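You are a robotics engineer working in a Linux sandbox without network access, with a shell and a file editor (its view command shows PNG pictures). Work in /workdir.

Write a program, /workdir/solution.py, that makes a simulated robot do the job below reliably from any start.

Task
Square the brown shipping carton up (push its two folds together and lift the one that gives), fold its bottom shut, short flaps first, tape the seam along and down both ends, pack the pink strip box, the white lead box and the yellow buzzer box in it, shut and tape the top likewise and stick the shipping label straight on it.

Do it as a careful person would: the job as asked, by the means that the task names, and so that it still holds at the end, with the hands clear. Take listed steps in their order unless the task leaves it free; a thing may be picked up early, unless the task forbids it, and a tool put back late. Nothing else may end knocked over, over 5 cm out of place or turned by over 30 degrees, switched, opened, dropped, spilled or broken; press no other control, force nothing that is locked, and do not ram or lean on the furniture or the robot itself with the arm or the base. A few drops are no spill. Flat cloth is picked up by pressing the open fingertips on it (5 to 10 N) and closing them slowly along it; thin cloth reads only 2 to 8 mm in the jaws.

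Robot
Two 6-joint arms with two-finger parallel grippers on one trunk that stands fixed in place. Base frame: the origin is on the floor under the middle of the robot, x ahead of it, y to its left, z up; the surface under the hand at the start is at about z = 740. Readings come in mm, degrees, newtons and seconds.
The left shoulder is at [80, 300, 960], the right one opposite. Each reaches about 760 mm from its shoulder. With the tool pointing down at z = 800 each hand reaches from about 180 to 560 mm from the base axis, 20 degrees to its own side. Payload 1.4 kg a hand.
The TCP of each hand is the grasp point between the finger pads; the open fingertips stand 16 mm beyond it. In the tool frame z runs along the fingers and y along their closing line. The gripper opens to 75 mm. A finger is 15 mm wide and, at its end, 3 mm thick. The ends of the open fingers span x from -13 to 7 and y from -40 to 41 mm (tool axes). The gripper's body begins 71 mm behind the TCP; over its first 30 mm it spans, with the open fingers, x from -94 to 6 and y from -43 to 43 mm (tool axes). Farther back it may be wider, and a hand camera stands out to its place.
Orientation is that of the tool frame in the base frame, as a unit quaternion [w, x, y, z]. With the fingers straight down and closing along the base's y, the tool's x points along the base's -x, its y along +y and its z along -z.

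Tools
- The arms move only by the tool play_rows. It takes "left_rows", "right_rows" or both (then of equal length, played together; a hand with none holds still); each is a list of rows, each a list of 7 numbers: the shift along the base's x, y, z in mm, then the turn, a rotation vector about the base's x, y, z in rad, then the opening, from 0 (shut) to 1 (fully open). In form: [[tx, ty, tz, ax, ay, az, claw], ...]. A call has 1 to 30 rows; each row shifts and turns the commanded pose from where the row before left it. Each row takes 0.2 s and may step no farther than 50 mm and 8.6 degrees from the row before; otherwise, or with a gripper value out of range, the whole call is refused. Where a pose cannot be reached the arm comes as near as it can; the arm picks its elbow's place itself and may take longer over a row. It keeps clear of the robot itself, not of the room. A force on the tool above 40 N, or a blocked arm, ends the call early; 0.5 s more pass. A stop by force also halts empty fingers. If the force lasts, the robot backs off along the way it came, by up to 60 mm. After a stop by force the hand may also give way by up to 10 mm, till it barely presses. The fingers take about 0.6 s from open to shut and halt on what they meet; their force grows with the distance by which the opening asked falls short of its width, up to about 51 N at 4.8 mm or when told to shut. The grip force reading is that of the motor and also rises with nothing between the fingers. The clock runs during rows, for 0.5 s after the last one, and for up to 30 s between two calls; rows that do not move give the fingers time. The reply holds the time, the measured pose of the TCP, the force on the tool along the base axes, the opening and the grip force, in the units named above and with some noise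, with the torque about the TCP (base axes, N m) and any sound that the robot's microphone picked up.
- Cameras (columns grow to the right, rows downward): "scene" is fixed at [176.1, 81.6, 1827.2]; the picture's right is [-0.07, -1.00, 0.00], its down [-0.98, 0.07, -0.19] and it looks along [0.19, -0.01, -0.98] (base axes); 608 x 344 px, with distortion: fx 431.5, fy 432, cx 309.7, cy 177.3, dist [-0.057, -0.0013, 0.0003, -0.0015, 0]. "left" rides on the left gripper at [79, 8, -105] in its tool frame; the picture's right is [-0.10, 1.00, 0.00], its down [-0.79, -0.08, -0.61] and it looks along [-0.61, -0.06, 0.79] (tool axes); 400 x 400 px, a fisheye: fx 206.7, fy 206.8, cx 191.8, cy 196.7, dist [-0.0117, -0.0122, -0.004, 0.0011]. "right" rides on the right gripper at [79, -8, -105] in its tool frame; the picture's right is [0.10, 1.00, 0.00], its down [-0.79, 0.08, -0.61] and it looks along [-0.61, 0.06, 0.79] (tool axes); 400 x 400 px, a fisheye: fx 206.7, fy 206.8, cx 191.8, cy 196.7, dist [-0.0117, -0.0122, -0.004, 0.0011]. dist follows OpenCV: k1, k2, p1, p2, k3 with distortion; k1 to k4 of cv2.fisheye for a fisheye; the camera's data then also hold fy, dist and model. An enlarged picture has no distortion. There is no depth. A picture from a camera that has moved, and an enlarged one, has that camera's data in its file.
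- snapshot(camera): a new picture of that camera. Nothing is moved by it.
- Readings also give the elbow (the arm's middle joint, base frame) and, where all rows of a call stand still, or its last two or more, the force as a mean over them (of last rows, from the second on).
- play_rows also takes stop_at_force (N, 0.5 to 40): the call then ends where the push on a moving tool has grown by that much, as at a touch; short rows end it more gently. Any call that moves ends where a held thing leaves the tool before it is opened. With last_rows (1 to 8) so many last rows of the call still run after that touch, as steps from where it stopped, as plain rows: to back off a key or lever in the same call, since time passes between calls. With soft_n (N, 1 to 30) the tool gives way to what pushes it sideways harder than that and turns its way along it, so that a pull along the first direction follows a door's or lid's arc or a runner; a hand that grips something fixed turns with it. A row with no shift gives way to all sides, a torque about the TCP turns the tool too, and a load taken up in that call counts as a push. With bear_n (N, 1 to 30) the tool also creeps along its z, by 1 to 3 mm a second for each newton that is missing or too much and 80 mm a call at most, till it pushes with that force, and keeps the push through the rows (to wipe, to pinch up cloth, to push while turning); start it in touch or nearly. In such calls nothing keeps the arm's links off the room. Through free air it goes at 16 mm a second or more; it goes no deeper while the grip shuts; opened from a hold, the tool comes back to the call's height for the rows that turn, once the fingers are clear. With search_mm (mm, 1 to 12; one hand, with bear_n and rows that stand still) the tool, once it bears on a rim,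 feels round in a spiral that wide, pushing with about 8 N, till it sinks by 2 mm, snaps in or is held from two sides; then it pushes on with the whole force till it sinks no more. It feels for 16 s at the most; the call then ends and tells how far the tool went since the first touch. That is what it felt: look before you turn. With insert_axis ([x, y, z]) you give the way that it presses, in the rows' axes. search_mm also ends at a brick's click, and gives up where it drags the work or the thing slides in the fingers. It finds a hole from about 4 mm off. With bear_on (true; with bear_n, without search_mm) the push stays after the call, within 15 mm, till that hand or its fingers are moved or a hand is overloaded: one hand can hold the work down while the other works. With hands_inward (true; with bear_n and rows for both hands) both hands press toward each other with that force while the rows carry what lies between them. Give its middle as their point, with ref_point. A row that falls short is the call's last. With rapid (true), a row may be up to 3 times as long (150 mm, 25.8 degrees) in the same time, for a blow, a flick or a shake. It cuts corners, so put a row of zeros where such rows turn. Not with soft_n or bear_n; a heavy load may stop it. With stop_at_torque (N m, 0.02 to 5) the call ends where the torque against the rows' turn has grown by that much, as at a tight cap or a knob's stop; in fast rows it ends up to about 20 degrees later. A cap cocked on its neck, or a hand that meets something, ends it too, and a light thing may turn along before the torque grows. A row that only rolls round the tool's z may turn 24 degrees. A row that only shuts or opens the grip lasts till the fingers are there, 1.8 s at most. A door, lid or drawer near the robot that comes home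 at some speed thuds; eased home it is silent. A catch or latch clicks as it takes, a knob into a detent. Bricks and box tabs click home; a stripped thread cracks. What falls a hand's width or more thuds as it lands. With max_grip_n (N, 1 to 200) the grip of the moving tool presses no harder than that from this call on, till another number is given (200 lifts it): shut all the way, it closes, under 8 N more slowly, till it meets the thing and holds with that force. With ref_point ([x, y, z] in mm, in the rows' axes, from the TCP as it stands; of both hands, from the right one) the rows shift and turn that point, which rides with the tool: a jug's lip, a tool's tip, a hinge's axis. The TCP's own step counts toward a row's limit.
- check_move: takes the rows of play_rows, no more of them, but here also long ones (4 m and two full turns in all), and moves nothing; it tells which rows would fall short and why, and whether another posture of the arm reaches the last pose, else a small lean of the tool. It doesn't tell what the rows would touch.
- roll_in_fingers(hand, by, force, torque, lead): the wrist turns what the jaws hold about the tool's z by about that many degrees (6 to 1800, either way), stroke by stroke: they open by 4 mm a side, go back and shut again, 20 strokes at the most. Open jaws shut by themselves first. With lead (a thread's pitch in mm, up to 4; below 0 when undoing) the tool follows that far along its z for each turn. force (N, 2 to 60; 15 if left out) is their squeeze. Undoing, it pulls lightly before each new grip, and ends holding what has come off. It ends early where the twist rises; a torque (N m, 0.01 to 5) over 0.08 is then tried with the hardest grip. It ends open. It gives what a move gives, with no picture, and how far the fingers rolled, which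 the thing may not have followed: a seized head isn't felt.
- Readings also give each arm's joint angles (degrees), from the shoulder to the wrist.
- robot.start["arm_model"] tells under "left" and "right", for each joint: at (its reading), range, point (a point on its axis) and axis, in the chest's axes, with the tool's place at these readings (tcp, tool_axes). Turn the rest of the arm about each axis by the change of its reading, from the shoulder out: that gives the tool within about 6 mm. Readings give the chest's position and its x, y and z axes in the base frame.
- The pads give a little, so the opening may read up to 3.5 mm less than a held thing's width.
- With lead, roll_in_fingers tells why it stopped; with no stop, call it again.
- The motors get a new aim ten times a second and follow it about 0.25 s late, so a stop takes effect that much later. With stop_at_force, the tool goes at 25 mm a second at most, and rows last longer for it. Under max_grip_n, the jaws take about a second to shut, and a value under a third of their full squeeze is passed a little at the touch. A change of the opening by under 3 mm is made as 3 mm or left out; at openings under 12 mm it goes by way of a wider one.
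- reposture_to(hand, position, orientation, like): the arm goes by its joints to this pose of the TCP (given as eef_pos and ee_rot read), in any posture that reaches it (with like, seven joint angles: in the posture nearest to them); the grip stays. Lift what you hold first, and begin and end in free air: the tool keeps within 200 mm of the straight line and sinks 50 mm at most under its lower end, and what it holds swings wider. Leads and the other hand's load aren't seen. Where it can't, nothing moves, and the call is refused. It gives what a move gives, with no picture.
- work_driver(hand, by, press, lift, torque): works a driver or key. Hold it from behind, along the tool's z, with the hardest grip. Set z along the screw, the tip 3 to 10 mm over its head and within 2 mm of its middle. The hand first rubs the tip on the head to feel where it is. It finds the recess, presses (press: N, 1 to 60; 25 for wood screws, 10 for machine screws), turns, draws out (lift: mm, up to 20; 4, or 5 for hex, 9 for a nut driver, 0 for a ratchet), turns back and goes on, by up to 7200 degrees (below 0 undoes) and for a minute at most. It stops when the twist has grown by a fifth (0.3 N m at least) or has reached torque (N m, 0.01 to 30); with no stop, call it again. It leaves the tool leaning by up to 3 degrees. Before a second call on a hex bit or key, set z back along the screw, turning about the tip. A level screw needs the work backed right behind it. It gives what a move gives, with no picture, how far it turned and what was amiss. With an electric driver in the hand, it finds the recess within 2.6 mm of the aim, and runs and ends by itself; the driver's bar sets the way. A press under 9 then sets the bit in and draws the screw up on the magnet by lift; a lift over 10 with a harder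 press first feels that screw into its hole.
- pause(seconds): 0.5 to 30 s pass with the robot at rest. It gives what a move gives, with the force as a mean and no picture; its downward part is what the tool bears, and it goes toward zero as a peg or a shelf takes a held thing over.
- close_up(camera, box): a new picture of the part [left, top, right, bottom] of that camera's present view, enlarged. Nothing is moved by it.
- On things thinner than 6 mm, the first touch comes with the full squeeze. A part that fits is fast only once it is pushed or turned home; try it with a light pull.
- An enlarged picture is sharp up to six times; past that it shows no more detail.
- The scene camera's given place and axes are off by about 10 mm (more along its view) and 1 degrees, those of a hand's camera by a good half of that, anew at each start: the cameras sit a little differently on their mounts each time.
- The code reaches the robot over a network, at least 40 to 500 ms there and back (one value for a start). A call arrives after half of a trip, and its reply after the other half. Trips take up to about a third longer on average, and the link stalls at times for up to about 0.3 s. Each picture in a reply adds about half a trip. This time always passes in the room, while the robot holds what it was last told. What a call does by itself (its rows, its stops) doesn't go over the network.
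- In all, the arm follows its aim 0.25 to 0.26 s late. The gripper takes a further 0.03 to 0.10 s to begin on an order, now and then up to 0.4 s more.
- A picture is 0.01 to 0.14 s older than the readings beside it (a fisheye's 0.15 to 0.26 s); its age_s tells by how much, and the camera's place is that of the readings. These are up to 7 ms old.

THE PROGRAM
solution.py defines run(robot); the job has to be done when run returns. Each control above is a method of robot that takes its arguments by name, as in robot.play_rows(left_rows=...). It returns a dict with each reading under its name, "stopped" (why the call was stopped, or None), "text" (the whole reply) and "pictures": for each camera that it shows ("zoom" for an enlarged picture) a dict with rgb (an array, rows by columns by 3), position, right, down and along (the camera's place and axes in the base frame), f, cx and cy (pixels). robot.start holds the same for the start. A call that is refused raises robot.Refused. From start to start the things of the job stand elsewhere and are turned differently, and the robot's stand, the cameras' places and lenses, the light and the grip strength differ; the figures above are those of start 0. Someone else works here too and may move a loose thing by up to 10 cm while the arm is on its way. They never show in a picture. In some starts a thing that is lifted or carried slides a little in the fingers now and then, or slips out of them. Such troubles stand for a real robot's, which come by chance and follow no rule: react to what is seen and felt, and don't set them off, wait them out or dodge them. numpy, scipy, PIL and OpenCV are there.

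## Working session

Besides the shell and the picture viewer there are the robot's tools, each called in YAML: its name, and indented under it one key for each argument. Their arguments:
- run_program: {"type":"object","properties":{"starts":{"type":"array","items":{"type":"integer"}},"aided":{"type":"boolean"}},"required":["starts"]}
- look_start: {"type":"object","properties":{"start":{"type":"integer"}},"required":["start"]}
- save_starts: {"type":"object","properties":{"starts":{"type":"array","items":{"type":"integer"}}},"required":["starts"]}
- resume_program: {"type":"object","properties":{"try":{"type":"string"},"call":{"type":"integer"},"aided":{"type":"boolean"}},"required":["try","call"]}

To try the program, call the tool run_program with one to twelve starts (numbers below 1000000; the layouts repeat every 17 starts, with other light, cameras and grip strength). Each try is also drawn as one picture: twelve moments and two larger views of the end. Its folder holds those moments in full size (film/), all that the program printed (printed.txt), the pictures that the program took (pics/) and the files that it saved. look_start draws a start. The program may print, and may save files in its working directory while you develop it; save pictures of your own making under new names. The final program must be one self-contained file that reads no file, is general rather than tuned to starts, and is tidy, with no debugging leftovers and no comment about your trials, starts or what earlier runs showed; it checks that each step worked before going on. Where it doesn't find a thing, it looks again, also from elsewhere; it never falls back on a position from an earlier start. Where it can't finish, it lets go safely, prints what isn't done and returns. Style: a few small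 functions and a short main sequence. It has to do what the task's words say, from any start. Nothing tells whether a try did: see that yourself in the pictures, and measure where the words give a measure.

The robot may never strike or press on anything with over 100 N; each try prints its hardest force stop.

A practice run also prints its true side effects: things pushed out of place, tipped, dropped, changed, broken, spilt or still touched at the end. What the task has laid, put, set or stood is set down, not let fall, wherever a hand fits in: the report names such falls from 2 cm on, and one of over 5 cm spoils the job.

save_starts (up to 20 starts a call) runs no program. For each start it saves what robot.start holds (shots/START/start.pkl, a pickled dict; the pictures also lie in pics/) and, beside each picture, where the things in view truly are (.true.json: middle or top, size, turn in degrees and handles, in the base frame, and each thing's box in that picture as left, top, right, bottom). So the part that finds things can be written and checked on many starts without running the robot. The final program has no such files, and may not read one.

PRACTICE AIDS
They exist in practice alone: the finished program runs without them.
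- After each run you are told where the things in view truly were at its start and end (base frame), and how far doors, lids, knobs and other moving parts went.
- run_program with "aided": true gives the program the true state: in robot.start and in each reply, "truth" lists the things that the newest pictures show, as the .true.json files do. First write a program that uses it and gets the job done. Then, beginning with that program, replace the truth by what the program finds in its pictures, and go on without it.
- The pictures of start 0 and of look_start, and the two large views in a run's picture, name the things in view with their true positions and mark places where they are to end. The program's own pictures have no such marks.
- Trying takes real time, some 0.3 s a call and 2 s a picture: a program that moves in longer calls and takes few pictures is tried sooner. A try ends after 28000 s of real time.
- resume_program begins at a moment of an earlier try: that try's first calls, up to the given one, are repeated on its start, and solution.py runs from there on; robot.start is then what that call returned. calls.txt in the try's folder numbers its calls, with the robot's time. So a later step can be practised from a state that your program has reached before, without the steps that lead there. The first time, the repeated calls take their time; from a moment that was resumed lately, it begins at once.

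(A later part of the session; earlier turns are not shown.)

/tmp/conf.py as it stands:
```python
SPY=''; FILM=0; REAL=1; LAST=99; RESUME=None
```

```bash
cd /workdir && find runs -maxdepth 2 -name looks -path "runs/*" | grep -v "runs/13[2-9]_" | xargs rm -rf; df -h /workdir | tail -1; cat fin/see.py fin/cam.py; sed -n 1,60p fin/things.py
```

```text
/dev/vda        252G   21G   61G  26% /
from mask import *

HUES = {'green': (-52, -33), 'card': (19, -35), 'grey': (-2, -8), 'pink': (36, -2), 'yellow': (14, -105), 'red': (90, -17), 'tape': (42, -75)}
CUBE_RIM = np.array([p for p in itertools.product((-1, -0.33, 0.33, 1), repeat=3) if (np.abs(p) == 1).sum() > 1])


def colours(view):
    """For each known colour, how likely each pixel shows it; the table's green sets the white balance."""
    if not hasattr(view, 'colours'):
        logs = 100 * np.log(cv2.GaussianBlur(view.rgb.astype(np.float32), (0, 0), 0.6) + 2)
        hue = logs[..., ::2] - logs[..., 1:2]
        green = hue[np.linalg.norm(hue - HUES['green'], axis=2) < 25]
        if len(green) > 2000:
            hue -= (np.median(green, 0) - HUES['green']).clip(-12, 12)
        like = np.array([np.exp(-((hue - np.float32(h)) ** 2).sum(2).clip(0, 9000) / 250) for h in HUES.values()])
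        view.colours, view.free = dict(zip(HUES, like / like.sum(0))), open_part(view).astype(np.float32)
        view.colours['lemon'] = ((-hue[..., 1] - 1.3 * np.abs(hue[..., 0]) - 18) / 25).clip(0, 1)
        view.colours['rose'] = ((hue[..., 0] + 0.8 * (hue[..., 1] + 8).clip(None, 0) - 6) / 20).clip(0, 1)
        view.colours['white'] = view.colours['grey'] * ((logs[..., 1] - (np.median(logs[..., 1][view.free > 0]) + 15)) / 20).clip(0, 1)
    return view.colours


def evidence(view, weights):
    """A picture that speaks for (above 0) or against a thing, from weights of colours."""
    return sum(w * colours(view)[name] for name, w in weights.items()) * view.free


def scale_at(view, points):
    """Pixels to a millimetre at these places."""
    return view.f[0] / np.linalg.norm(points - view.T[:3, 3], axis=-1)


def trust(view, points):
    return 0.25 if view.camera == 'scene' else np.minimum(1.0, scale_at(view, points) / 0.8) ** 3


def overhead(views, weights, grid):
    """The mean evidence of the views on a level grid; 0 where none of them sees it."""
    total, share = 0, 0.01
    for view in views:
        weight = trust(view, grid) * units(view.T[:3, 3] - grid)[..., 2].clip(0) ** 2
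        total = total + weight * resample(view, evidence(view, weights), grid)
        share = share + weight * resample(view, view.free, grid)
    return (total / share).astype(np.float32)


def best_place(grid, layers, yaws):
    """The pose on a grid where patterns (functions of the thing's x and y) fit their pictures best, and the score."""
    step, best = np.linalg.norm(grid[0, 1] - grid[0, 0]), (-np.inf, None)
    for yaw in yaws:
        score = 0
        for picture, pattern, reach in layers:
            spots = lattice(np.eye(4), [step * np.ceil(reach / step)] * 2, step) @ turn(Z, yaw)
            score = score + cv2.filter2D(picture, -1, pattern(spots[..., 0], spots[..., 1]).astype(np.float32), borderType=cv2.BORDER_CONSTANT)
        peak = np.unravel_index(score.argmax(), score.shape)
        best = max(best, (score[peak], pose(grid[peak], turn(Z, yaw))), key=lambda b: b[0])
    return best[1], best[0]


def oblong(size, rim=0.0, at=(0, 0)):
    """Pattern that takes the mean within an oblong, less the mean of a rim round it."""
    def pattern(x, y):
        out = np.maximum(np.abs(x - at[0]) - size[0] / 2, np.abs(y - at[1]) - size[1] / 2)
        inside, around = out < 0, (out >= 0) & (out < rim)
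        return inside / inside.sum() - around / max(1, around.sum())
    return pattern


def block(size, at=(0, 0, 0)):
    """Points along the edges of a block."""
    return CUBE_RIM * size / 2 + at


def tiles(size, counts):
    """A block cut into smaller ones, whose edges stay nearly straight in a fisheye."""
    return np.array([(CUBE / 2 + np.r_[k] + 0.5) * size / counts - size / 2 for k in np.ndindex(*counts)])


def silhouette(view, parts):
    """The window of the picture that holds these convex parts, and their mask in it."""
    px = view.project(parts)
    seen = np.isfinite(px).all(-1)
    if seen.sum() < 3:
        return np.s_[:0, :0], np.zeros((0, 0), np.uint8)
    size = view.rgb.shape[1::-1]
    low, high = px[seen].min(0).clip(0, size).astype(int), (px[seen].max(0) + 2).clip(0, size).astype(int)
    mask = np.zeros((high - low)[::-1], np.uint8)
    for part, ok in zip(px, seen) if mask.size else ():
        if ok.sum() > 2:
            cv2.fillConvexPoly(mask, cv2.convexHull(((part[ok] - low).clip(-2000, 2000) * 16).astype(np.int32)), 1, shift=4)
    return np.s_[low[1]:high[1], low[0]:high[0]], mask


def outline_score(views, weights, near, others):
    """A function that tells how much evidence (in square mm) the silhouette of convex parts covers, besides that of other things."""
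    proofs = [(view, evidence(view, weights) * (1 - painted(view, others)) * np.float32(trust(view, near) / scale_at(view, near) ** 2)) for view in views]

    def score(parts):
        shapes = [silhouette(view, parts) for view, _ in proofs]
        return sum(float((proof[window] * mask).sum()) for (_, proof), (window, mask) in zip(proofs, shapes))
    return score


def climb(score, steps, rounds=2):
    """The changes, from zero, at which a score is greatest."""
    x = np.zeros(len(steps))
    for k in range(rounds):
        simplex = np.vstack([x, x + np.eye(len(x)) * (-0.4) ** k])
        x = minimize(lambda x: -score(x * steps), x, method='Nelder-Mead', options={'initial_simplex': simplex, 'xatol': 0.03, 'fatol': np.inf, 'maxfev': 60 * len(x)}).x
    return x * steps


def slid(T, x):
    """A pose shifted by x[0], x[1] and turned by x[2] on the table."""
    return pose(T[:3, 3] + (x[0], x[1], 0), turn(Z, x[2]) @ T[:3, :3])


def best_views(views, point, count=6):
    def worth(view):
        colours(view)
        return trust(view, point) * resample(view, view.free, lattice(pose(point), (50, 50), 25)).mean() ** 2 * unit(view.T[:3, 3] - point)[2]
    return [view for view in sorted(views, key=worth, reverse=True)[:count] if worth(view) > 0]


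def fit_outline(views, T, parts, weights, steps=(10, 10, 6), others=()):
    """Slide and turn a thing of convex parts a little, till its silhouette fits the pictures; a fourth step also frees its height."""
    def moved(x):
        return shifted(slid(T, x), x[3:].sum() * Z)
    score = outline_score(best_views(views, T[:3, 3]), weights, T[:3, 3], others)
    return moved(climb(lambda x: score(apply(moved(x), parts)) - 3 * x[3:] @ x[3:] - 50 * max(0, np.hypot(*x[:2]) - 20) ** 2, vec(*steps)))
from kin import *


class View:
    """A picture with its lens and its pose T (camera to base frame)."""

    def __init__(self, picture):
        self.rgb = np.ascontiguousarray(picture['rgb'])
        u, _, vt = np.linalg.svd(np.column_stack([picture[k] for k in ('right', 'down', 'along')]))
        self.T = pose(picture['position'], u @ vt)
        self.f = vec(picture['f'], picture.get('fy', picture['f']))
        self.c = vec(picture['cx'], picture['cy'])
        self.model, self.dist = picture.get('model'), np.asarray(picture.get('dist', []), float)

    def project(self, points, T=None):
        """Pixels of points in the base frame; nan where the lens cannot see them."""
        p = apply(inv(self.T if T is None else T), points)
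        side = np.maximum(np.hypot(p[..., 0], p[..., 1]), 1e-9)
        angle, k = np.arctan2(side, p[..., 2]), self.dist
        if self.model == 'fisheye':
            a = angle ** 2
            r = angle * (1 + a * (k[0] + a * (k[1] + a * (k[2] + a * k[3]))))
            xy = p[..., :2] * np.where(angle < 1.25, r / side, np.nan)[..., None]
        else:
            xy = p[..., :2] / np.where(angle < 1.05, p[..., 2], np.nan)[..., None]
            if len(k):
                x, y = xy[..., 0], xy[..., 1]
                a = x * x + y * y
                g = 1 + a * (k[0] + a * (k[1] + a * k[4]))
                xy = np.stack([x * g + 2 * k[2] * x * y + k[3] * (a + 2 * x * x),
                               y * g + 2 * k[3] * x * y + k[2] * (a + 2 * y * y)], -1)
        return xy * self.f + self.c

    def rays(self, pixels):
        """Unit directions in the base frame through these pixels."""
        px = np.asarray(pixels, float).reshape(-1, 1, 2)
        K = np.array([[self.f[0], 0, self.c[0]], [0, self.f[1], self.c[1]], [0, 0, 1]])
        undo = cv2.fisheye.undistortPoints if self.model == 'fisheye' else cv2.undistortPoints
        xy = undo(px, K, self.dist if len(self.dist) else np.zeros(5)).reshape(-1, 2)
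        d = np.column_stack([xy, np.ones(len(xy))]) @ self.T[:3, :3].T
        return d / np.linalg.norm(d, axis=1, keepdims=True)

    def on_level(self, pixels, z):
        """Where the rays through these pixels meet the height z."""
        d = self.rays(pixels)
        return self.T[:3, 3] + d * ((z - self.T[2, 3]) / d[:, 2])[:, None]
from see import *

BOXES = {'yellow': vec(80, 54, 34), 'pink': vec(115, 52, 36), 'white': vec(105, 55, 38)}
LABEL, LABEL_HEIGHT = vec(114, 76, 0), 75
FLAT = vec(374, 255, 10)
SOLID = {'grey': 1, 'pink': 1, 'lemon': 1, 'green': -1, 'card': -0.4}
BOX_LABEL = {'grey': 1.5, 'lemon': -2, 'pink': -2, 'tape': -2, 'red': -2}
BOX_HUES = {'pink': {'rose': 5, 'lemon': -4, 'red': -5}, 'yellow': {'lemon': 4, 'rose': -4}, 'white': {'white': 1.2, 'rose': -5, 'lemon': -4, 'card': -1}}
CARD = {'card': 1, 'tape': 0.6, 'green': -1, 'grey': -0.5, 'pink': -0.2, 'yellow': -0.5, 'red': -0.5}
ROLL = {'red': 1, 'tape': 1, 'pink': 0.5, 'green': -1, 'grey': -0.6, 'card': -0.3}
RED = {'red': 1, 'pink': 0.3, 'tape': -1, 'green': -1, 'grey': -0.6, 'card': -1, 'yellow': -1}
PAPER = {'white': 2, 'grey': -1, 'green': -1, 'card': -1}
GUN_PARTS = np.array([[(37 + 36.5 * np.cos(a), 10.5 + 36.5 * np.sin(a), 24) for a in np.arange(32) * np.pi / 16], block(vec(126, 17.5, 26), (-86, -17, 0))])


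def area(height, near, edge, reach=170, step=4.0):
    """A level grid round a pose, or over the whole table, which begins at x = edge."""
    if near is None:
        return lattice(pose((edge + 340, -70, TABLE + height)), (380, 720), step)
    return lattice(pose((*near[:2, 3], TABLE + height)), (reach, reach), step)


def find_table(views):
    """The x of the table's near edge and the y of its left edge."""
    grid = lattice(pose((450, 0, TABLE)), (450, 950), 5)
    green = cv2.morphologyEx((overhead(views, {'green': 1}, grid) > 0.5).astype(np.uint8), cv2.MORPH_OPEN, np.ones((7, 7)))
    spots = grid[green > 0]
    return np.percentile(spots[np.abs(spots[:, 1]) < 300, 0], 0.5), np.percentile(spots[spots[:, 0] < 550, 1], 99.5)


def find_leaflet(marks):
    """The block behind the leaflet's printed face."""
    spots = marks[(marks[:, 2] > TABLE + 90) & (marks[:, 2] < TABLE + 290) & (marks[:, 0] > 480)]
    for most in (60, 25, 10, 5):
        plane = np.linalg.lstsq(np.c_[spots[:, 1:] - (0, TABLE), np.ones(len(spots))], spots[:, 0], rcond=None)[0]
        spots = spots[np.abs(np.c_[spots[:, 1:] - (0, TABLE), np.ones(len(spots))] @ plane - spots[:, 0]) < most]
    y = np.percentile(spots[:, 1], (1, 99)).mean()
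    foot = pose((plane[2] + plane[0] * y, y, TABLE), turn(Z, -np.degrees(np.arctan(plane[0]))) @ turn(Y, np.degrees(np.arctan(plane[1]))))
    return foot @ pose((100, 0, 130)), vec(100, 235, 180)


def find_box(rig, views, near, name):
    """A box that lies on the table, or on another box."""
    size, others = BOXES[name], {other: B for other, B in rig.things.items() if other in BOXES.keys() - {name}}

    def within(grid, names):
        return np.any([(np.abs(apply(inv(T), grid)) - half < 12).all(-1) for other, (T, half) in rig.blocks.items() if other in names], 0)

    def search(grid, barred):
        layers = [(overhead(views, SOLID, grid), oblong(size, 16), 85), (overhead(views, BOX_HUES[name], grid), oblong(size + 8), 75),
                  (overhead(views, BOX_LABEL, grid), oblong(size - 24), 60), (np.float32(-3 * barred), oblong((9, 9)), 4)]
        return best_place(grid, layers, range(0, 180, 12))
    grid = area(size[2], near, rig.edge)
    found = [search(grid, within(grid, rig.blocks.keys() - {name, 'carton'}))]
    for other in others.keys() & rig.blocks.keys():
        grid = area(BOXES[other][2] + size[2], others[other], rig.edge, 130)
        found.append(search(grid, 0.15 + ~within(grid - size[2] * Z, [other])))
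    T, score = max(found, key=lambda place: place[1])
    log('   ', name, 'score', *['%.2f' % f[1] for f in found])  #D
    if score > 2.9:
```

```bash
cd /workdir && wc -l fin/*.py solution.py && df -h /workdir | tail -1 && cat d.sh && cat build.py && cat /tmp/mem.py
```

```text
   108 fin/cal.py
    46 fin/cam.py
    76 fin/carton.py
   117 fin/dev.py
   380 fin/fold.py
   233 fin/handle.py
   125 fin/hands.py
   341 fin/job.py
   136 fin/kin.py
    49 fin/mask.py
    71 fin/plan.py
   266 fin/rig.py
   130 fin/see.py
   155 fin/things.py
   115 fin/track.py
   256 fin/world.py
    22 fin/x1.py
    18 fin/x2.py
  2621 solution.py
  5265 total
/dev/vda        252G   21G   61G  26% /
# d.sh REAL LAST [run step]
cd /workdir; echo "SPY='$SPY'; FILM=${FILM:-0}; REAL=$1; LAST=$2; RESUME=$([ -n "$3" ] && echo "('$3',$4)" || echo None)" > /tmp/conf.py
python3 build.py fin/{kin,cam,plan,rig,mask,cal,see,things,carton,hands,track,world,handle,fold,job,dev}.py /tmp/conf.py
[ -n "$3" ] && python3 -c "
import pickle; print('resume at call',pickle.load(open('/workdir/runs/$3/ck%02d.pkl'%$4,'rb'))['dev']['n'])"; true
import sys,re
out=''
for f in sys.argv[1:]:
    t=open(f).read()
    t=re.sub(r'^from [a-z]+ import \*\n','',t,flags=re.M)
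    out+=t+'\n\n'
open('/workdir/solution.py','w').write(out)
compile(out,'solution.py','exec')
import ast,collections
names=[]
for n in ast.parse(out).body:
    if isinstance(n,(ast.FunctionDef,ast.ClassDef)): names.append(n.name)
    if isinstance(n,ast.Assign): names+=[x.id for t in n.targets for x in ast.walk(t) if isinstance(x,ast.Name)]
d=[k for k,c in collections.Counter(names).items() if c>1 and k!='run']
if d: print('DUPLICATE NAMES',d)
import os,resource
os.environ['MODS']='kin cam plan rig mask cal see things carton hands track world handle fold job'; exec(open('/workdir/L.py').read())
def log(*a): pass
def m(tag,t=[time.process_time()]):
m('import'); V=look('138_start137',1)['views']; m('load'); print(len(V),[v.rgb.shape for v in V[:8]],V[0].rgb.dtype)
rig=fake_rig(V); rig.things={}; rig.scene=V[0]
if len(sys.argv)>1:
    marks=calibrate(rig,V); m('cal'); V=look('138_start137',1)['views']
rig.edge,rig.wall=find_table(V); m('table')
for n,f in FINDERS.items():
    T=f(rig,V,None); remember(rig,n,T); m(n); print('    ',T[:3,3],azimuth_of(T[:3,0]))
```

```bash
cd /workdir && cat fin/cam.py fin/mask.py
```

```text
from kin import *


class View:
    """A picture with its lens and its pose T (camera to base frame)."""

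    def __init__(self, picture):
        self.rgb = np.ascontiguousarray(picture['rgb'])
        u, _, vt = np.linalg.svd(np.column_stack([picture[k] for k in ('right', 'down', 'along')]))
        self.T = pose(picture['position'], u @ vt)
        self.f = vec(picture['f'], picture.get('fy', picture['f']))
        self.c = vec(picture['cx'], picture['cy'])
        self.model, self.dist = picture.get('model'), np.asarray(picture.get('dist', []), float)

    def project(self, points, T=None):
        """Pixels of points in the base frame; nan where the lens cannot see them."""
        p = apply(inv(self.T if T is None else T), points)
        side = np.maximum(np.hypot(p[..., 0], p[..., 1]), 1e-9)
        angle, k = np.arctan2(side, p[..., 2]), self.dist
        if self.model == 'fisheye':
            a = angle ** 2
            r = angle * (1 + a * (k[0] + a * (k[1] + a * (k[2] + a * k[3]))))
            xy = p[..., :2] * np.where(angle < 1.25, r / side, np.nan)[..., None]
        else:
            xy = p[..., :2] / np.where(angle < 1.05, p[..., 2], np.nan)[..., None]
            if len(k):
                x, y = xy[..., 0], xy[..., 1]
                a = x * x + y * y
                g = 1 + a * (k[0] + a * (k[1] + a * k[4]))
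                xy = np.stack([x * g + 2 * k[2] * x * y + k[3] * (a + 2 * x * x),
                               y * g + 2 * k[3] * x * y + k[2] * (a + 2 * y * y)], -1)
        return xy * self.f + self.c

    def rays(self, pixels):
        """Unit directions in the base frame through these pixels."""
        px = np.asarray(pixels, float).reshape(-1, 1, 2)
        K = np.array([[self.f[0], 0, self.c[0]], [0, self.f[1], self.c[1]], [0, 0, 1]])
        undo = cv2.fisheye.undistortPoints if self.model == 'fisheye' else cv2.undistortPoints
        xy = undo(px, K, self.dist if len(self.dist) else np.zeros(5)).reshape(-1, 2)
        d = np.column_stack([xy, np.ones(len(xy))]) @ self.T[:3, :3].T
        return d / np.linalg.norm(d, axis=1, keepdims=True)

    def on_level(self, pixels, z):
        """Where the rays through these pixels meet the height z."""
        d = self.rays(pixels)
        return self.T[:3, 3] + d * ((z - self.T[2, 3]) / d[:, 2])[:, None]
from rig import *

FINGER_HULL = np.array([(7, 0, 16), (-13, 0, 16), (7, 4, 16), (-13, 4, 16), (7, 34, -58), (7, 0, -62), (-80, 0, -62), (-80, 34, -58)])
CUBE = np.array([(x, y, z) for x in (-1, 1) for y in (-1, 1) for z in (-1, 1)], float)


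def arm_hulls(arm):
    """Corner points of convex pieces that cover an arm and what it holds."""
    T = arm.at()
    points = chain(arm.hand, joints_for(arm.hand, T)[0])[1]
    hand = [(FINGER_HULL + (0, arm.width / 2, 0)) * (1, s, 1) for s in (1, -1)]
    hand += [CUBE * (51, 66, 25) + (-43, 0, -85), CUBE * (36, 36, 48) + (-44, 0, -155)]
    hand += [sphere[:3] + 0.95 * sphere[3] * CUBE for sphere in arm.held]
    stalk = [CUBE * (50, 9, 9) + (30, 0, -120), CUBE * 16 + (79, 8 * SIDE[arm.hand], -105)]
    links = [np.vstack([a + 30 * CUBE, b + 30 * CUBE]) for a, b in zip(points[1:4], points[2:5])]
    return [apply(T, p) for p in hand], [apply(T, p) for p in stalk] + links


def painted(view, bodies):
    """The mask of convex bodies, each given by its corners."""
    mask = np.zeros(view.rgb.shape[:2], np.uint8)
    for corners in bodies:
        px = view.project(np.vstack([a + (corners - a) * s for a in corners for s in (0, 0.25, 0.5)]))
        px = px[np.isfinite(px).all(1)].clip(-3000, 3000)
        if len(px) > 2:
            cv2.fillConvexPoly(mask, cv2.convexHull(px.round().astype(np.int32)), 1)
    return mask


def open_part(view):
    """The part of a picture that the robot's own arms leave free."""
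    hulls = {hand: arm_hulls(arm) for hand, arm in view.arms.items()}
    mask = painted(view, [corners for hand, (near, far) in hulls.items() for corners in near + far * (hand != view.camera)])
    if view.model == 'fisheye':
        rows, columns = np.indices(mask.shape)
        mask[(np.hypot(columns - view.c[0], rows - view.c[1]) > view.f[0]) | (rows > 330)] = 1
    return 1 - cv2.dilate(mask, np.ones((5, 5), np.uint8))


def resample(view, image, points, outside=0):
    """The values of a picture-sized array at a grid of points in space."""
    px = np.nan_to_num(view.project(points), nan=-9).clip(-9, 9999).astype(np.float32)
    return cv2.remap(image, px[..., 0], px[..., 1], cv2.INTER_LINEAR, borderValue=outside)


def lattice(F, half, step):
    """A grid of points in the x-y plane of the frame F; columns follow x and rows y."""
    xs, ys = (np.arange(-h, h + step / 2, step) for h in half)
    return F[:3, 3] + xs[None, :, None] * F[:3, 0] + ys[:, None, None] * F[:3, 1]
```

```bash
cd /workdir && cat fin/see.py fin/things.py
```

```text
from mask import *

HUES = {'green': (-52, -33), 'card': (19, -35), 'grey': (-2, -8), 'pink': (36, -2), 'yellow': (14, -105), 'red': (90, -17), 'tape': (42, -75)}
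CUBE_RIM = np.array([p for p in itertools.product((-1, -0.33, 0.33, 1), repeat=3) if (np.abs(p) == 1).sum() > 1])


def colours(view):
    """For each known colour, how likely each pixel shows it; the table's green sets the white balance."""
    if not hasattr(view, 'colours'):
        logs = 100 * np.log(cv2.GaussianBlur(view.rgb.astype(np.float32), (0, 0), 0.6) + 2)
        hue = logs[..., ::2] - logs[..., 1:2]
        green = hue[np.linalg.norm(hue - HUES['green'], axis=2) < 25]
        if len(green) > 2000:
            hue -= (np.median(green, 0) - HUES['green']).clip(-12, 12)
        like = np.array([np.exp(-((hue - np.float32(h)) ** 2).sum(2).clip(0, 9000) / 250) for h in HUES.values()])
        view.colours, view.free = dict(zip(HUES, like / like.sum(0))), open_part(view).astype(np.float32)
        view.colours['lemon'] = ((-hue[..., 1] - 1.3 * np.abs(hue[..., 0]) - 18) / 25).clip(0, 1)
        view.colours['rose'] = ((hue[..., 0] + 0.8 * (hue[..., 1] + 8).clip(None, 0) - 6) / 20).clip(0, 1)
        view.colours['white'] = view.colours['grey'] * ((logs[..., 1] - (np.median(logs[..., 1][view.free > 0]) + 15)) / 20).clip(0, 1)
    return view.colours


def evidence(view, weights):
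    """A picture that speaks for (above 0) or against a thing, from weights of colours."""
    return sum(w * colours(view)[name] for name, w in weights.items()) * view.free


def scale_at(view, points):
    """Pixels to a millimetre at these places."""
    return view.f[0] / np.linalg.norm(points - view.T[:3, 3], axis=-1)


def trust(view, points):
    return 0.25 if view.camera == 'scene' else np.minimum(1.0, scale_at(view, points) / 0.8) ** 3


def overhead(views, weights, grid):
    """The mean evidence of the views on a level grid; 0 where none of them sees it."""
    total, share = 0, 0.01
    for view in views:
        weight = trust(view, grid) * units(view.T[:3, 3] - grid)[..., 2].clip(0) ** 2
        total = total + weight * resample(view, evidence(view, weights), grid)
        share = share + weight * resample(view, view.free, grid)
    return (total / share).astype(np.float32)


def best_place(grid, layers, yaws):
    """The pose on a grid where patterns (functions of the thing's x and y) fit their pictures best, and the score."""
    step, best = np.linalg.norm(grid[0, 1] - grid[0, 0]), (-np.inf, None)
    for yaw in yaws:
        score = 0
        for picture, pattern, reach in layers:
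            spots = lattice(np.eye(4), [step * np.ceil(reach / step)] * 2, step) @ turn(Z, yaw)
            score = score + cv2.filter2D(picture, -1, pattern(spots[..., 0], spots[..., 1]).astype(np.float32), borderType=cv2.BORDER_CONSTANT)
        peak = np.unravel_index(score.argmax(), score.shape)
        best = max(best, (score[peak], pose(grid[peak], turn(Z, yaw))), key=lambda b: b[0])
    return best[1], best[0]


def oblong(size, rim=0.0, at=(0, 0)):
    """Pattern that takes the mean within an oblong, less the mean of a rim round it."""
    def pattern(x, y):
        out = np.maximum(np.abs(x - at[0]) - size[0] / 2, np.abs(y - at[1]) - size[1] / 2)
        inside, around = out < 0, (out >= 0) & (out < rim)
        return inside / inside.sum() - around / max(1, around.sum())
    return pattern


def block(size, at=(0, 0, 0)):
    """Points along the edges of a block."""
    return CUBE_RIM * size / 2 + at


def tiles(size, counts):
    """A block cut into smaller ones, whose edges stay nearly straight in a fisheye."""
    return np.array([(CUBE / 2 + np.r_[k] + 0.5) * size / counts - size / 2 for k in np.ndindex(*counts)])


def silhouette(view, parts):
    """The window of the picture that holds these convex parts, and their mask in it."""
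    px = view.project(parts)
    seen = np.isfinite(px).all(-1)
    if seen.sum() < 3:
        return np.s_[:0, :0], np.zeros((0, 0), np.uint8)
    size = view.rgb.shape[1::-1]
    low, high = px[seen].min(0).clip(0, size).astype(int), (px[seen].max(0) + 2).clip(0, size).astype(int)
    mask = np.zeros((high - low)[::-1], np.uint8)
    for part, ok in zip(px, seen) if mask.size else ():
        if ok.sum() > 2:
            cv2.fillConvexPoly(mask, cv2.convexHull(((part[ok] - low).clip(-2000, 2000) * 16).astype(np.int32)), 1, shift=4)
    return np.s_[low[1]:high[1], low[0]:high[0]], mask


def outline_score(views, weights, near, others):
    """A function that tells how much evidence (in square mm) the silhouette of convex parts covers, besides that of other things."""
    proofs = [(view, evidence(view, weights) * (1 - painted(view, others)) * np.float32(trust(view, near) / scale_at(view, near) ** 2)) for view in views]

    def score(parts):
        shapes = [silhouette(view, parts) for view, _ in proofs]
        return sum(float((proof[window] * mask).sum()) for (_, proof), (window, mask) in zip(proofs, shapes))
    return score


def climb(score, steps, rounds=2):
    """The changes, from zero, at which a score is greatest."""
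    x = np.zeros(len(steps))
    for k in range(rounds):
        simplex = np.vstack([x, x + np.eye(len(x)) * (-0.4) ** k])
        x = minimize(lambda x: -score(x * steps), x, method='Nelder-Mead', options={'initial_simplex': simplex, 'xatol': 0.03, 'fatol': np.inf, 'maxfev': 60 * len(x)}).x
    return x * steps


def slid(T, x):
    """A pose shifted by x[0], x[1] and turned by x[2] on the table."""
    return pose(T[:3, 3] + (x[0], x[1], 0), turn(Z, x[2]) @ T[:3, :3])


def best_views(views, point, count=6):
    def worth(view):
        colours(view)
        return trust(view, point) * resample(view, view.free, lattice(pose(point), (50, 50), 25)).mean() ** 2 * unit(view.T[:3, 3] - point)[2]
    return [view for view in sorted(views, key=worth, reverse=True)[:count] if worth(view) > 0]


def fit_outline(views, T, parts, weights, steps=(10, 10, 6), others=()):
    """Slide and turn a thing of convex parts a little, till its silhouette fits the pictures; a fourth step also frees its height."""
    def moved(x):
        return shifted(slid(T, x), x[3:].sum() * Z)
    score = outline_score(best_views(views, T[:3, 3]), weights, T[:3, 3], others)
    return moved(climb(lambda x: score(apply(moved(x), parts)) - 3 * x[3:] @ x[3:] - 50 * max(0, np.hypot(*x[:2]) - 20) ** 2, vec(*steps)))
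from see import *

BOXES = {'yellow': vec(80, 54, 34), 'pink': vec(115, 52, 36), 'white': vec(105, 55, 38)}
LABEL, LABEL_HEIGHT = vec(114, 76, 0), 75
FLAT = vec(374, 255, 10)
SOLID = {'grey': 1, 'pink': 1, 'lemon': 1, 'green': -1, 'card': -0.4}
BOX_LABEL = {'grey': 1.5, 'lemon': -2, 'pink': -2, 'tape': -2, 'red': -2}
BOX_HUES = {'pink': {'rose': 5, 'lemon': -4, 'red': -5}, 'yellow': {'lemon': 4, 'rose': -4}, 'white': {'white': 1.2, 'rose': -5, 'lemon': -4, 'card': -1}}
CARD = {'card': 1, 'tape': 0.6, 'green': -1, 'grey': -0.5, 'pink': -0.2, 'yellow': -0.5, 'red': -0.5}
ROLL = {'red': 1, 'tape': 1, 'pink': 0.5, 'green': -1, 'grey': -0.6, 'card': -0.3}
RED = {'red': 1, 'pink': 0.3, 'tape': -1, 'green': -1, 'grey': -0.6, 'card': -1, 'yellow': -1}
PAPER = {'white': 2, 'grey': -1, 'green': -1, 'card': -1}
GUN_PARTS = np.array([[(37 + 36.5 * np.cos(a), 10.5 + 36.5 * np.sin(a), 24) for a in np.arange(32) * np.pi / 16], block(vec(126, 17.5, 26), (-86, -17, 0))])


def area(height, near, edge, reach=170, step=4.0):
    """A level grid round a pose, or over the whole table, which begins at x = edge."""
    if near is None:
        return lattice(pose((edge + 340, -70, TABLE + height)), (380, 720), step)
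    return lattice(pose((*near[:2, 3], TABLE + height)), (reach, reach), step)


def find_table(views):
    """The x of the table's near edge and the y of its left edge."""
    grid = lattice(pose((450, 0, TABLE)), (450, 950), 5)
    green = cv2.morphologyEx((overhead(views, {'green': 1}, grid) > 0.5).astype(np.uint8), cv2.MORPH_OPEN, np.ones((7, 7)))
    spots = grid[green > 0]
    return np.percentile(spots[np.abs(spots[:, 1]) < 300, 0], 0.5), np.percentile(spots[spots[:, 0] < 550, 1], 99.5)


def find_leaflet(marks):
    """The block behind the leaflet's printed face."""
    spots = marks[(marks[:, 2] > TABLE + 90) & (marks[:, 2] < TABLE + 290) & (marks[:, 0] > 480)]
    for most in (60, 25, 10, 5):
        plane = np.linalg.lstsq(np.c_[spots[:, 1:] - (0, TABLE), np.ones(len(spots))], spots[:, 0], rcond=None)[0]
        spots = spots[np.abs(np.c_[spots[:, 1:] - (0, TABLE), np.ones(len(spots))] @ plane - spots[:, 0]) < most]
    y = np.percentile(spots[:, 1], (1, 99)).mean()
    foot = pose((plane[2] + plane[0] * y, y, TABLE), turn(Z, -np.degrees(np.arctan(plane[0]))) @ turn(Y, np.degrees(np.arctan(plane[1]))))
    return foot @ pose((100, 0, 130)), vec(100, 235, 180)


def find_box(rig, views, near, name):
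    """A box that lies on the table, or on another box."""
    size, others = BOXES[name], {other: B for other, B in rig.things.items() if other in BOXES.keys() - {name}}

    def within(grid, names):
        return np.any([(np.abs(apply(inv(T), grid)) - half < 12).all(-1) for other, (T, half) in rig.blocks.items() if other in names], 0)

    def search(grid, barred):
        layers = [(overhead(views, SOLID, grid), oblong(size, 16), 85), (overhead(views, BOX_HUES[name], grid), oblong(size + 8), 75),
                  (overhead(views, BOX_LABEL, grid), oblong(size - 24), 60), (np.float32(-3 * barred), oblong((9, 9)), 4)]
        return best_place(grid, layers, range(0, 180, 12))
    grid = area(size[2], near, rig.edge)
    found = [search(grid, within(grid, rig.blocks.keys() - {name, 'carton'}))]
    for other in others.keys() & rig.blocks.keys():
        grid = area(BOXES[other][2] + size[2], others[other], rig.edge, 130)
        found.append(search(grid, 0.15 + ~within(grid - size[2] * Z, [other])))
    T, score = max(found, key=lambda place: place[1])
    log('   ', name, 'score', *['%.2f' % f[1] for f in found])  #D
    if score > 2.9:
        return fit_outline(views, shifted(T, -size[2] / 2 * Z), [block(size)], {**SOLID, 'grey': 1 if name == 'white' else 0},
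                           others=[apply(B, CUBE * BOXES[other] / 2) for other, B in others.items() if B[2, 3] > T[2, 3] - 35])


def find_flat(rig, views, near):
    """The flat carton's middle, with x from its short panel to its printed one."""
    grid = area(FLAT[2], near, rig.edge - 60, 330)
    T, score = best_place(grid, [(overhead(views, CARD, grid), oblong(FLAT, 20), 250)], range(0, 180, 6))
    log('    flat score %.2f' % score)  #D
    if score > 0.8:
        T = fit_outline(views, shifted(T, -FLAT[2] / 2 * Z), tiles(FLAT, (7, 5, 1)), CARD)
        if near is not None:
            return slid(T, (0, 0, 180 * (T[:3, 0] @ near[:3, 0] < 0)))
        ink = 0
        for view in best_views(views, T[:3, 3], 10):
            strip = lattice(shifted(T, 7 * Z), (150, 28), 1.5)
            dark = cv2.morphologyEx(resample(view, view.rgb[..., 1], strip), cv2.MORPH_BLACKHAT, np.ones((9, 9)))
            seen = cv2.erode(resample(view, view.free * (colours(view)['card'] > 0.3), strip), np.ones((5, 5)))
            ink += seen[:, -60:].mean() * seen[:, :60].mean() * ((dark * seen)[:, -60:].mean() - (dark * seen)[:, :60].mean())
        log('    ink %.1f' % ink)  #D
        return slid(T, (0, 0, 180 * (ink < 0)))


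def find_gun(rig, views, near):
    grid = area(45, near, rig.edge - 60, 260)
    layers = [(overhead(views, ROLL, grid), oblong((96, 96), 18, (36, 8)), 130), (overhead(views, {'red': 1}, grid), oblong((120, 28), 0, (-90, -17)), 160)]
    T, score = best_place(grid, layers, range(0, 360, 8))
    log('    gun score %.2f' % score)  #D
    if score > 1.0:
        return fit_outline(views, shifted(T, -16 * Z), GUN_PARTS, RED)


def held_gun(view, G):
    """The pose of the gun in the hand, by its red disc; a disc that has sunk far shows that the gun has sagged about the fingers."""
    middle, score = GUN_PARTS[0].mean(0), outline_score([view], {**RED, 'pink': 1}, G[:3, 3], [])
    x = climb(lambda x: score(apply(G @ pose(x), GUN_PARTS[:1])), vec(3, 3, 5))
    return G @ pose(x * (1, 0, 1)) @ about(middle, Y, 1 + 0.55 * max(0, -x[2] - 4.5))


def covered(views, weights, T, size):
    """How much of a level oblong shows these colours."""
    return overhead(views, weights, lattice(T, size[:2] / 2 - 6, 4)).mean()


def tape_contrast(view, F, half):
    """Along a face of the carton, how much more orange or shiny its middle is than its sides; nan where it is not seen."""
    colours(view)
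    grid = lattice(F, (half, 48), 4)
    seen = resample(view, view.free, grid) * (units(view.T[:3, 3] - grid) @ F[:3, 2] > 0.3)
    logs = 100 * np.log(resample(view, cv2.GaussianBlur(view.rgb.astype(np.float32), (0, 0), 1), grid) + 2)
    more = np.median(logs[9:16], 0) - np.median(np.r_[logs[:4], logs[-4:]], 0)
    return np.where(seen.min(0) > 0.9, np.maximum(np.abs(more[:, 0] - more[:, 2]), more.mean(1) - 3), np.nan)


def bare_lengths(views, S):
    """The millimetres without tape down the left end, along the seam and down the right end of the opening S."""
    faces = [(S @ pose((-114, 0, -20), turn(Y, -90)), 14), (S @ pose(3 * Z), 102), (S @ pose((114, 0, -20), turn(Y, 90)), 14)]
    lengths = []
    for F, half in faces:
        contrast = np.array([tape_contrast(view, F, half) for view in views])
        near = np.isfinite(contrast[[view.camera != 'scene' for view in views]]).any(0)
        lengths.append(4 * (near & ~(contrast > 11).any(0)).sum())
    return lengths


def label_on(views, S):
    """The label's pose in the frame S of the carton's top, or None."""
    grid = lattice(pose(S[:3, 3] + 3 * Z), (190, 190), 3)
    top = (np.abs(apply(inv(S), grid)[..., :2]) < (125, 90)).all(-1)
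    T, score = best_place(grid, [(overhead(views, {'white': 1}, grid) * top, oblong(LABEL, 12), 85)], range(0, 180, 3))
    log('    label on top %.2f' % score)  #D
    return inv(S) @ T if score > 0.3 else None


def label_skew(view, S):
    """Degrees by which the far corner of a label that lies on the top S is turned from the seam; 0 if no corner shows."""
    paper = resample(view, colours(view)['grey'], lattice(S @ pose((-40, -52, 3)), (32, 23), 0.7))
    across, along = np.gradient(cv2.GaussianBlur(paper, (0, 0), 2))
    strength = along ** 2 + across ** 2
    edges = (strength * np.exp(4j * np.arctan2(across, along))).sum()
    log('    skew %.1f clear %.2f strong %.1f' % (np.degrees(np.angle(edges)) / 4, abs(edges) / strength.sum(), abs(edges)))  #D
    return np.degrees(np.angle(edges)) / 4 * (abs(edges) > 0.65 * strength.sum() + 1)


def find_label(rig, views, near):
    """The label's middle, with x from its free end into the feeder."""
    grid = area(LABEL_HEIGHT, near, rig.edge)
    feeder = overhead(views, {'grey': 2, 'white': -2}, grid)
    T, score = best_place(grid, [(overhead(views, PAPER, grid), oblong(LABEL, 14), 85), (feeder, oblong((118, 118), 0, (25, 0)), 110)], range(0, 360, 8))
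    log('    label score %.2f' % score)  #D
    if score > 1.5:
        return fit_outline(views, T, [block(LABEL)], PAPER, (10, 10, 6, 4))


FINDERS = {'flat': find_flat, 'gun': find_gun, 'label': find_label, **{name: partial(find_box, name=name) for name in BOXES}}
```

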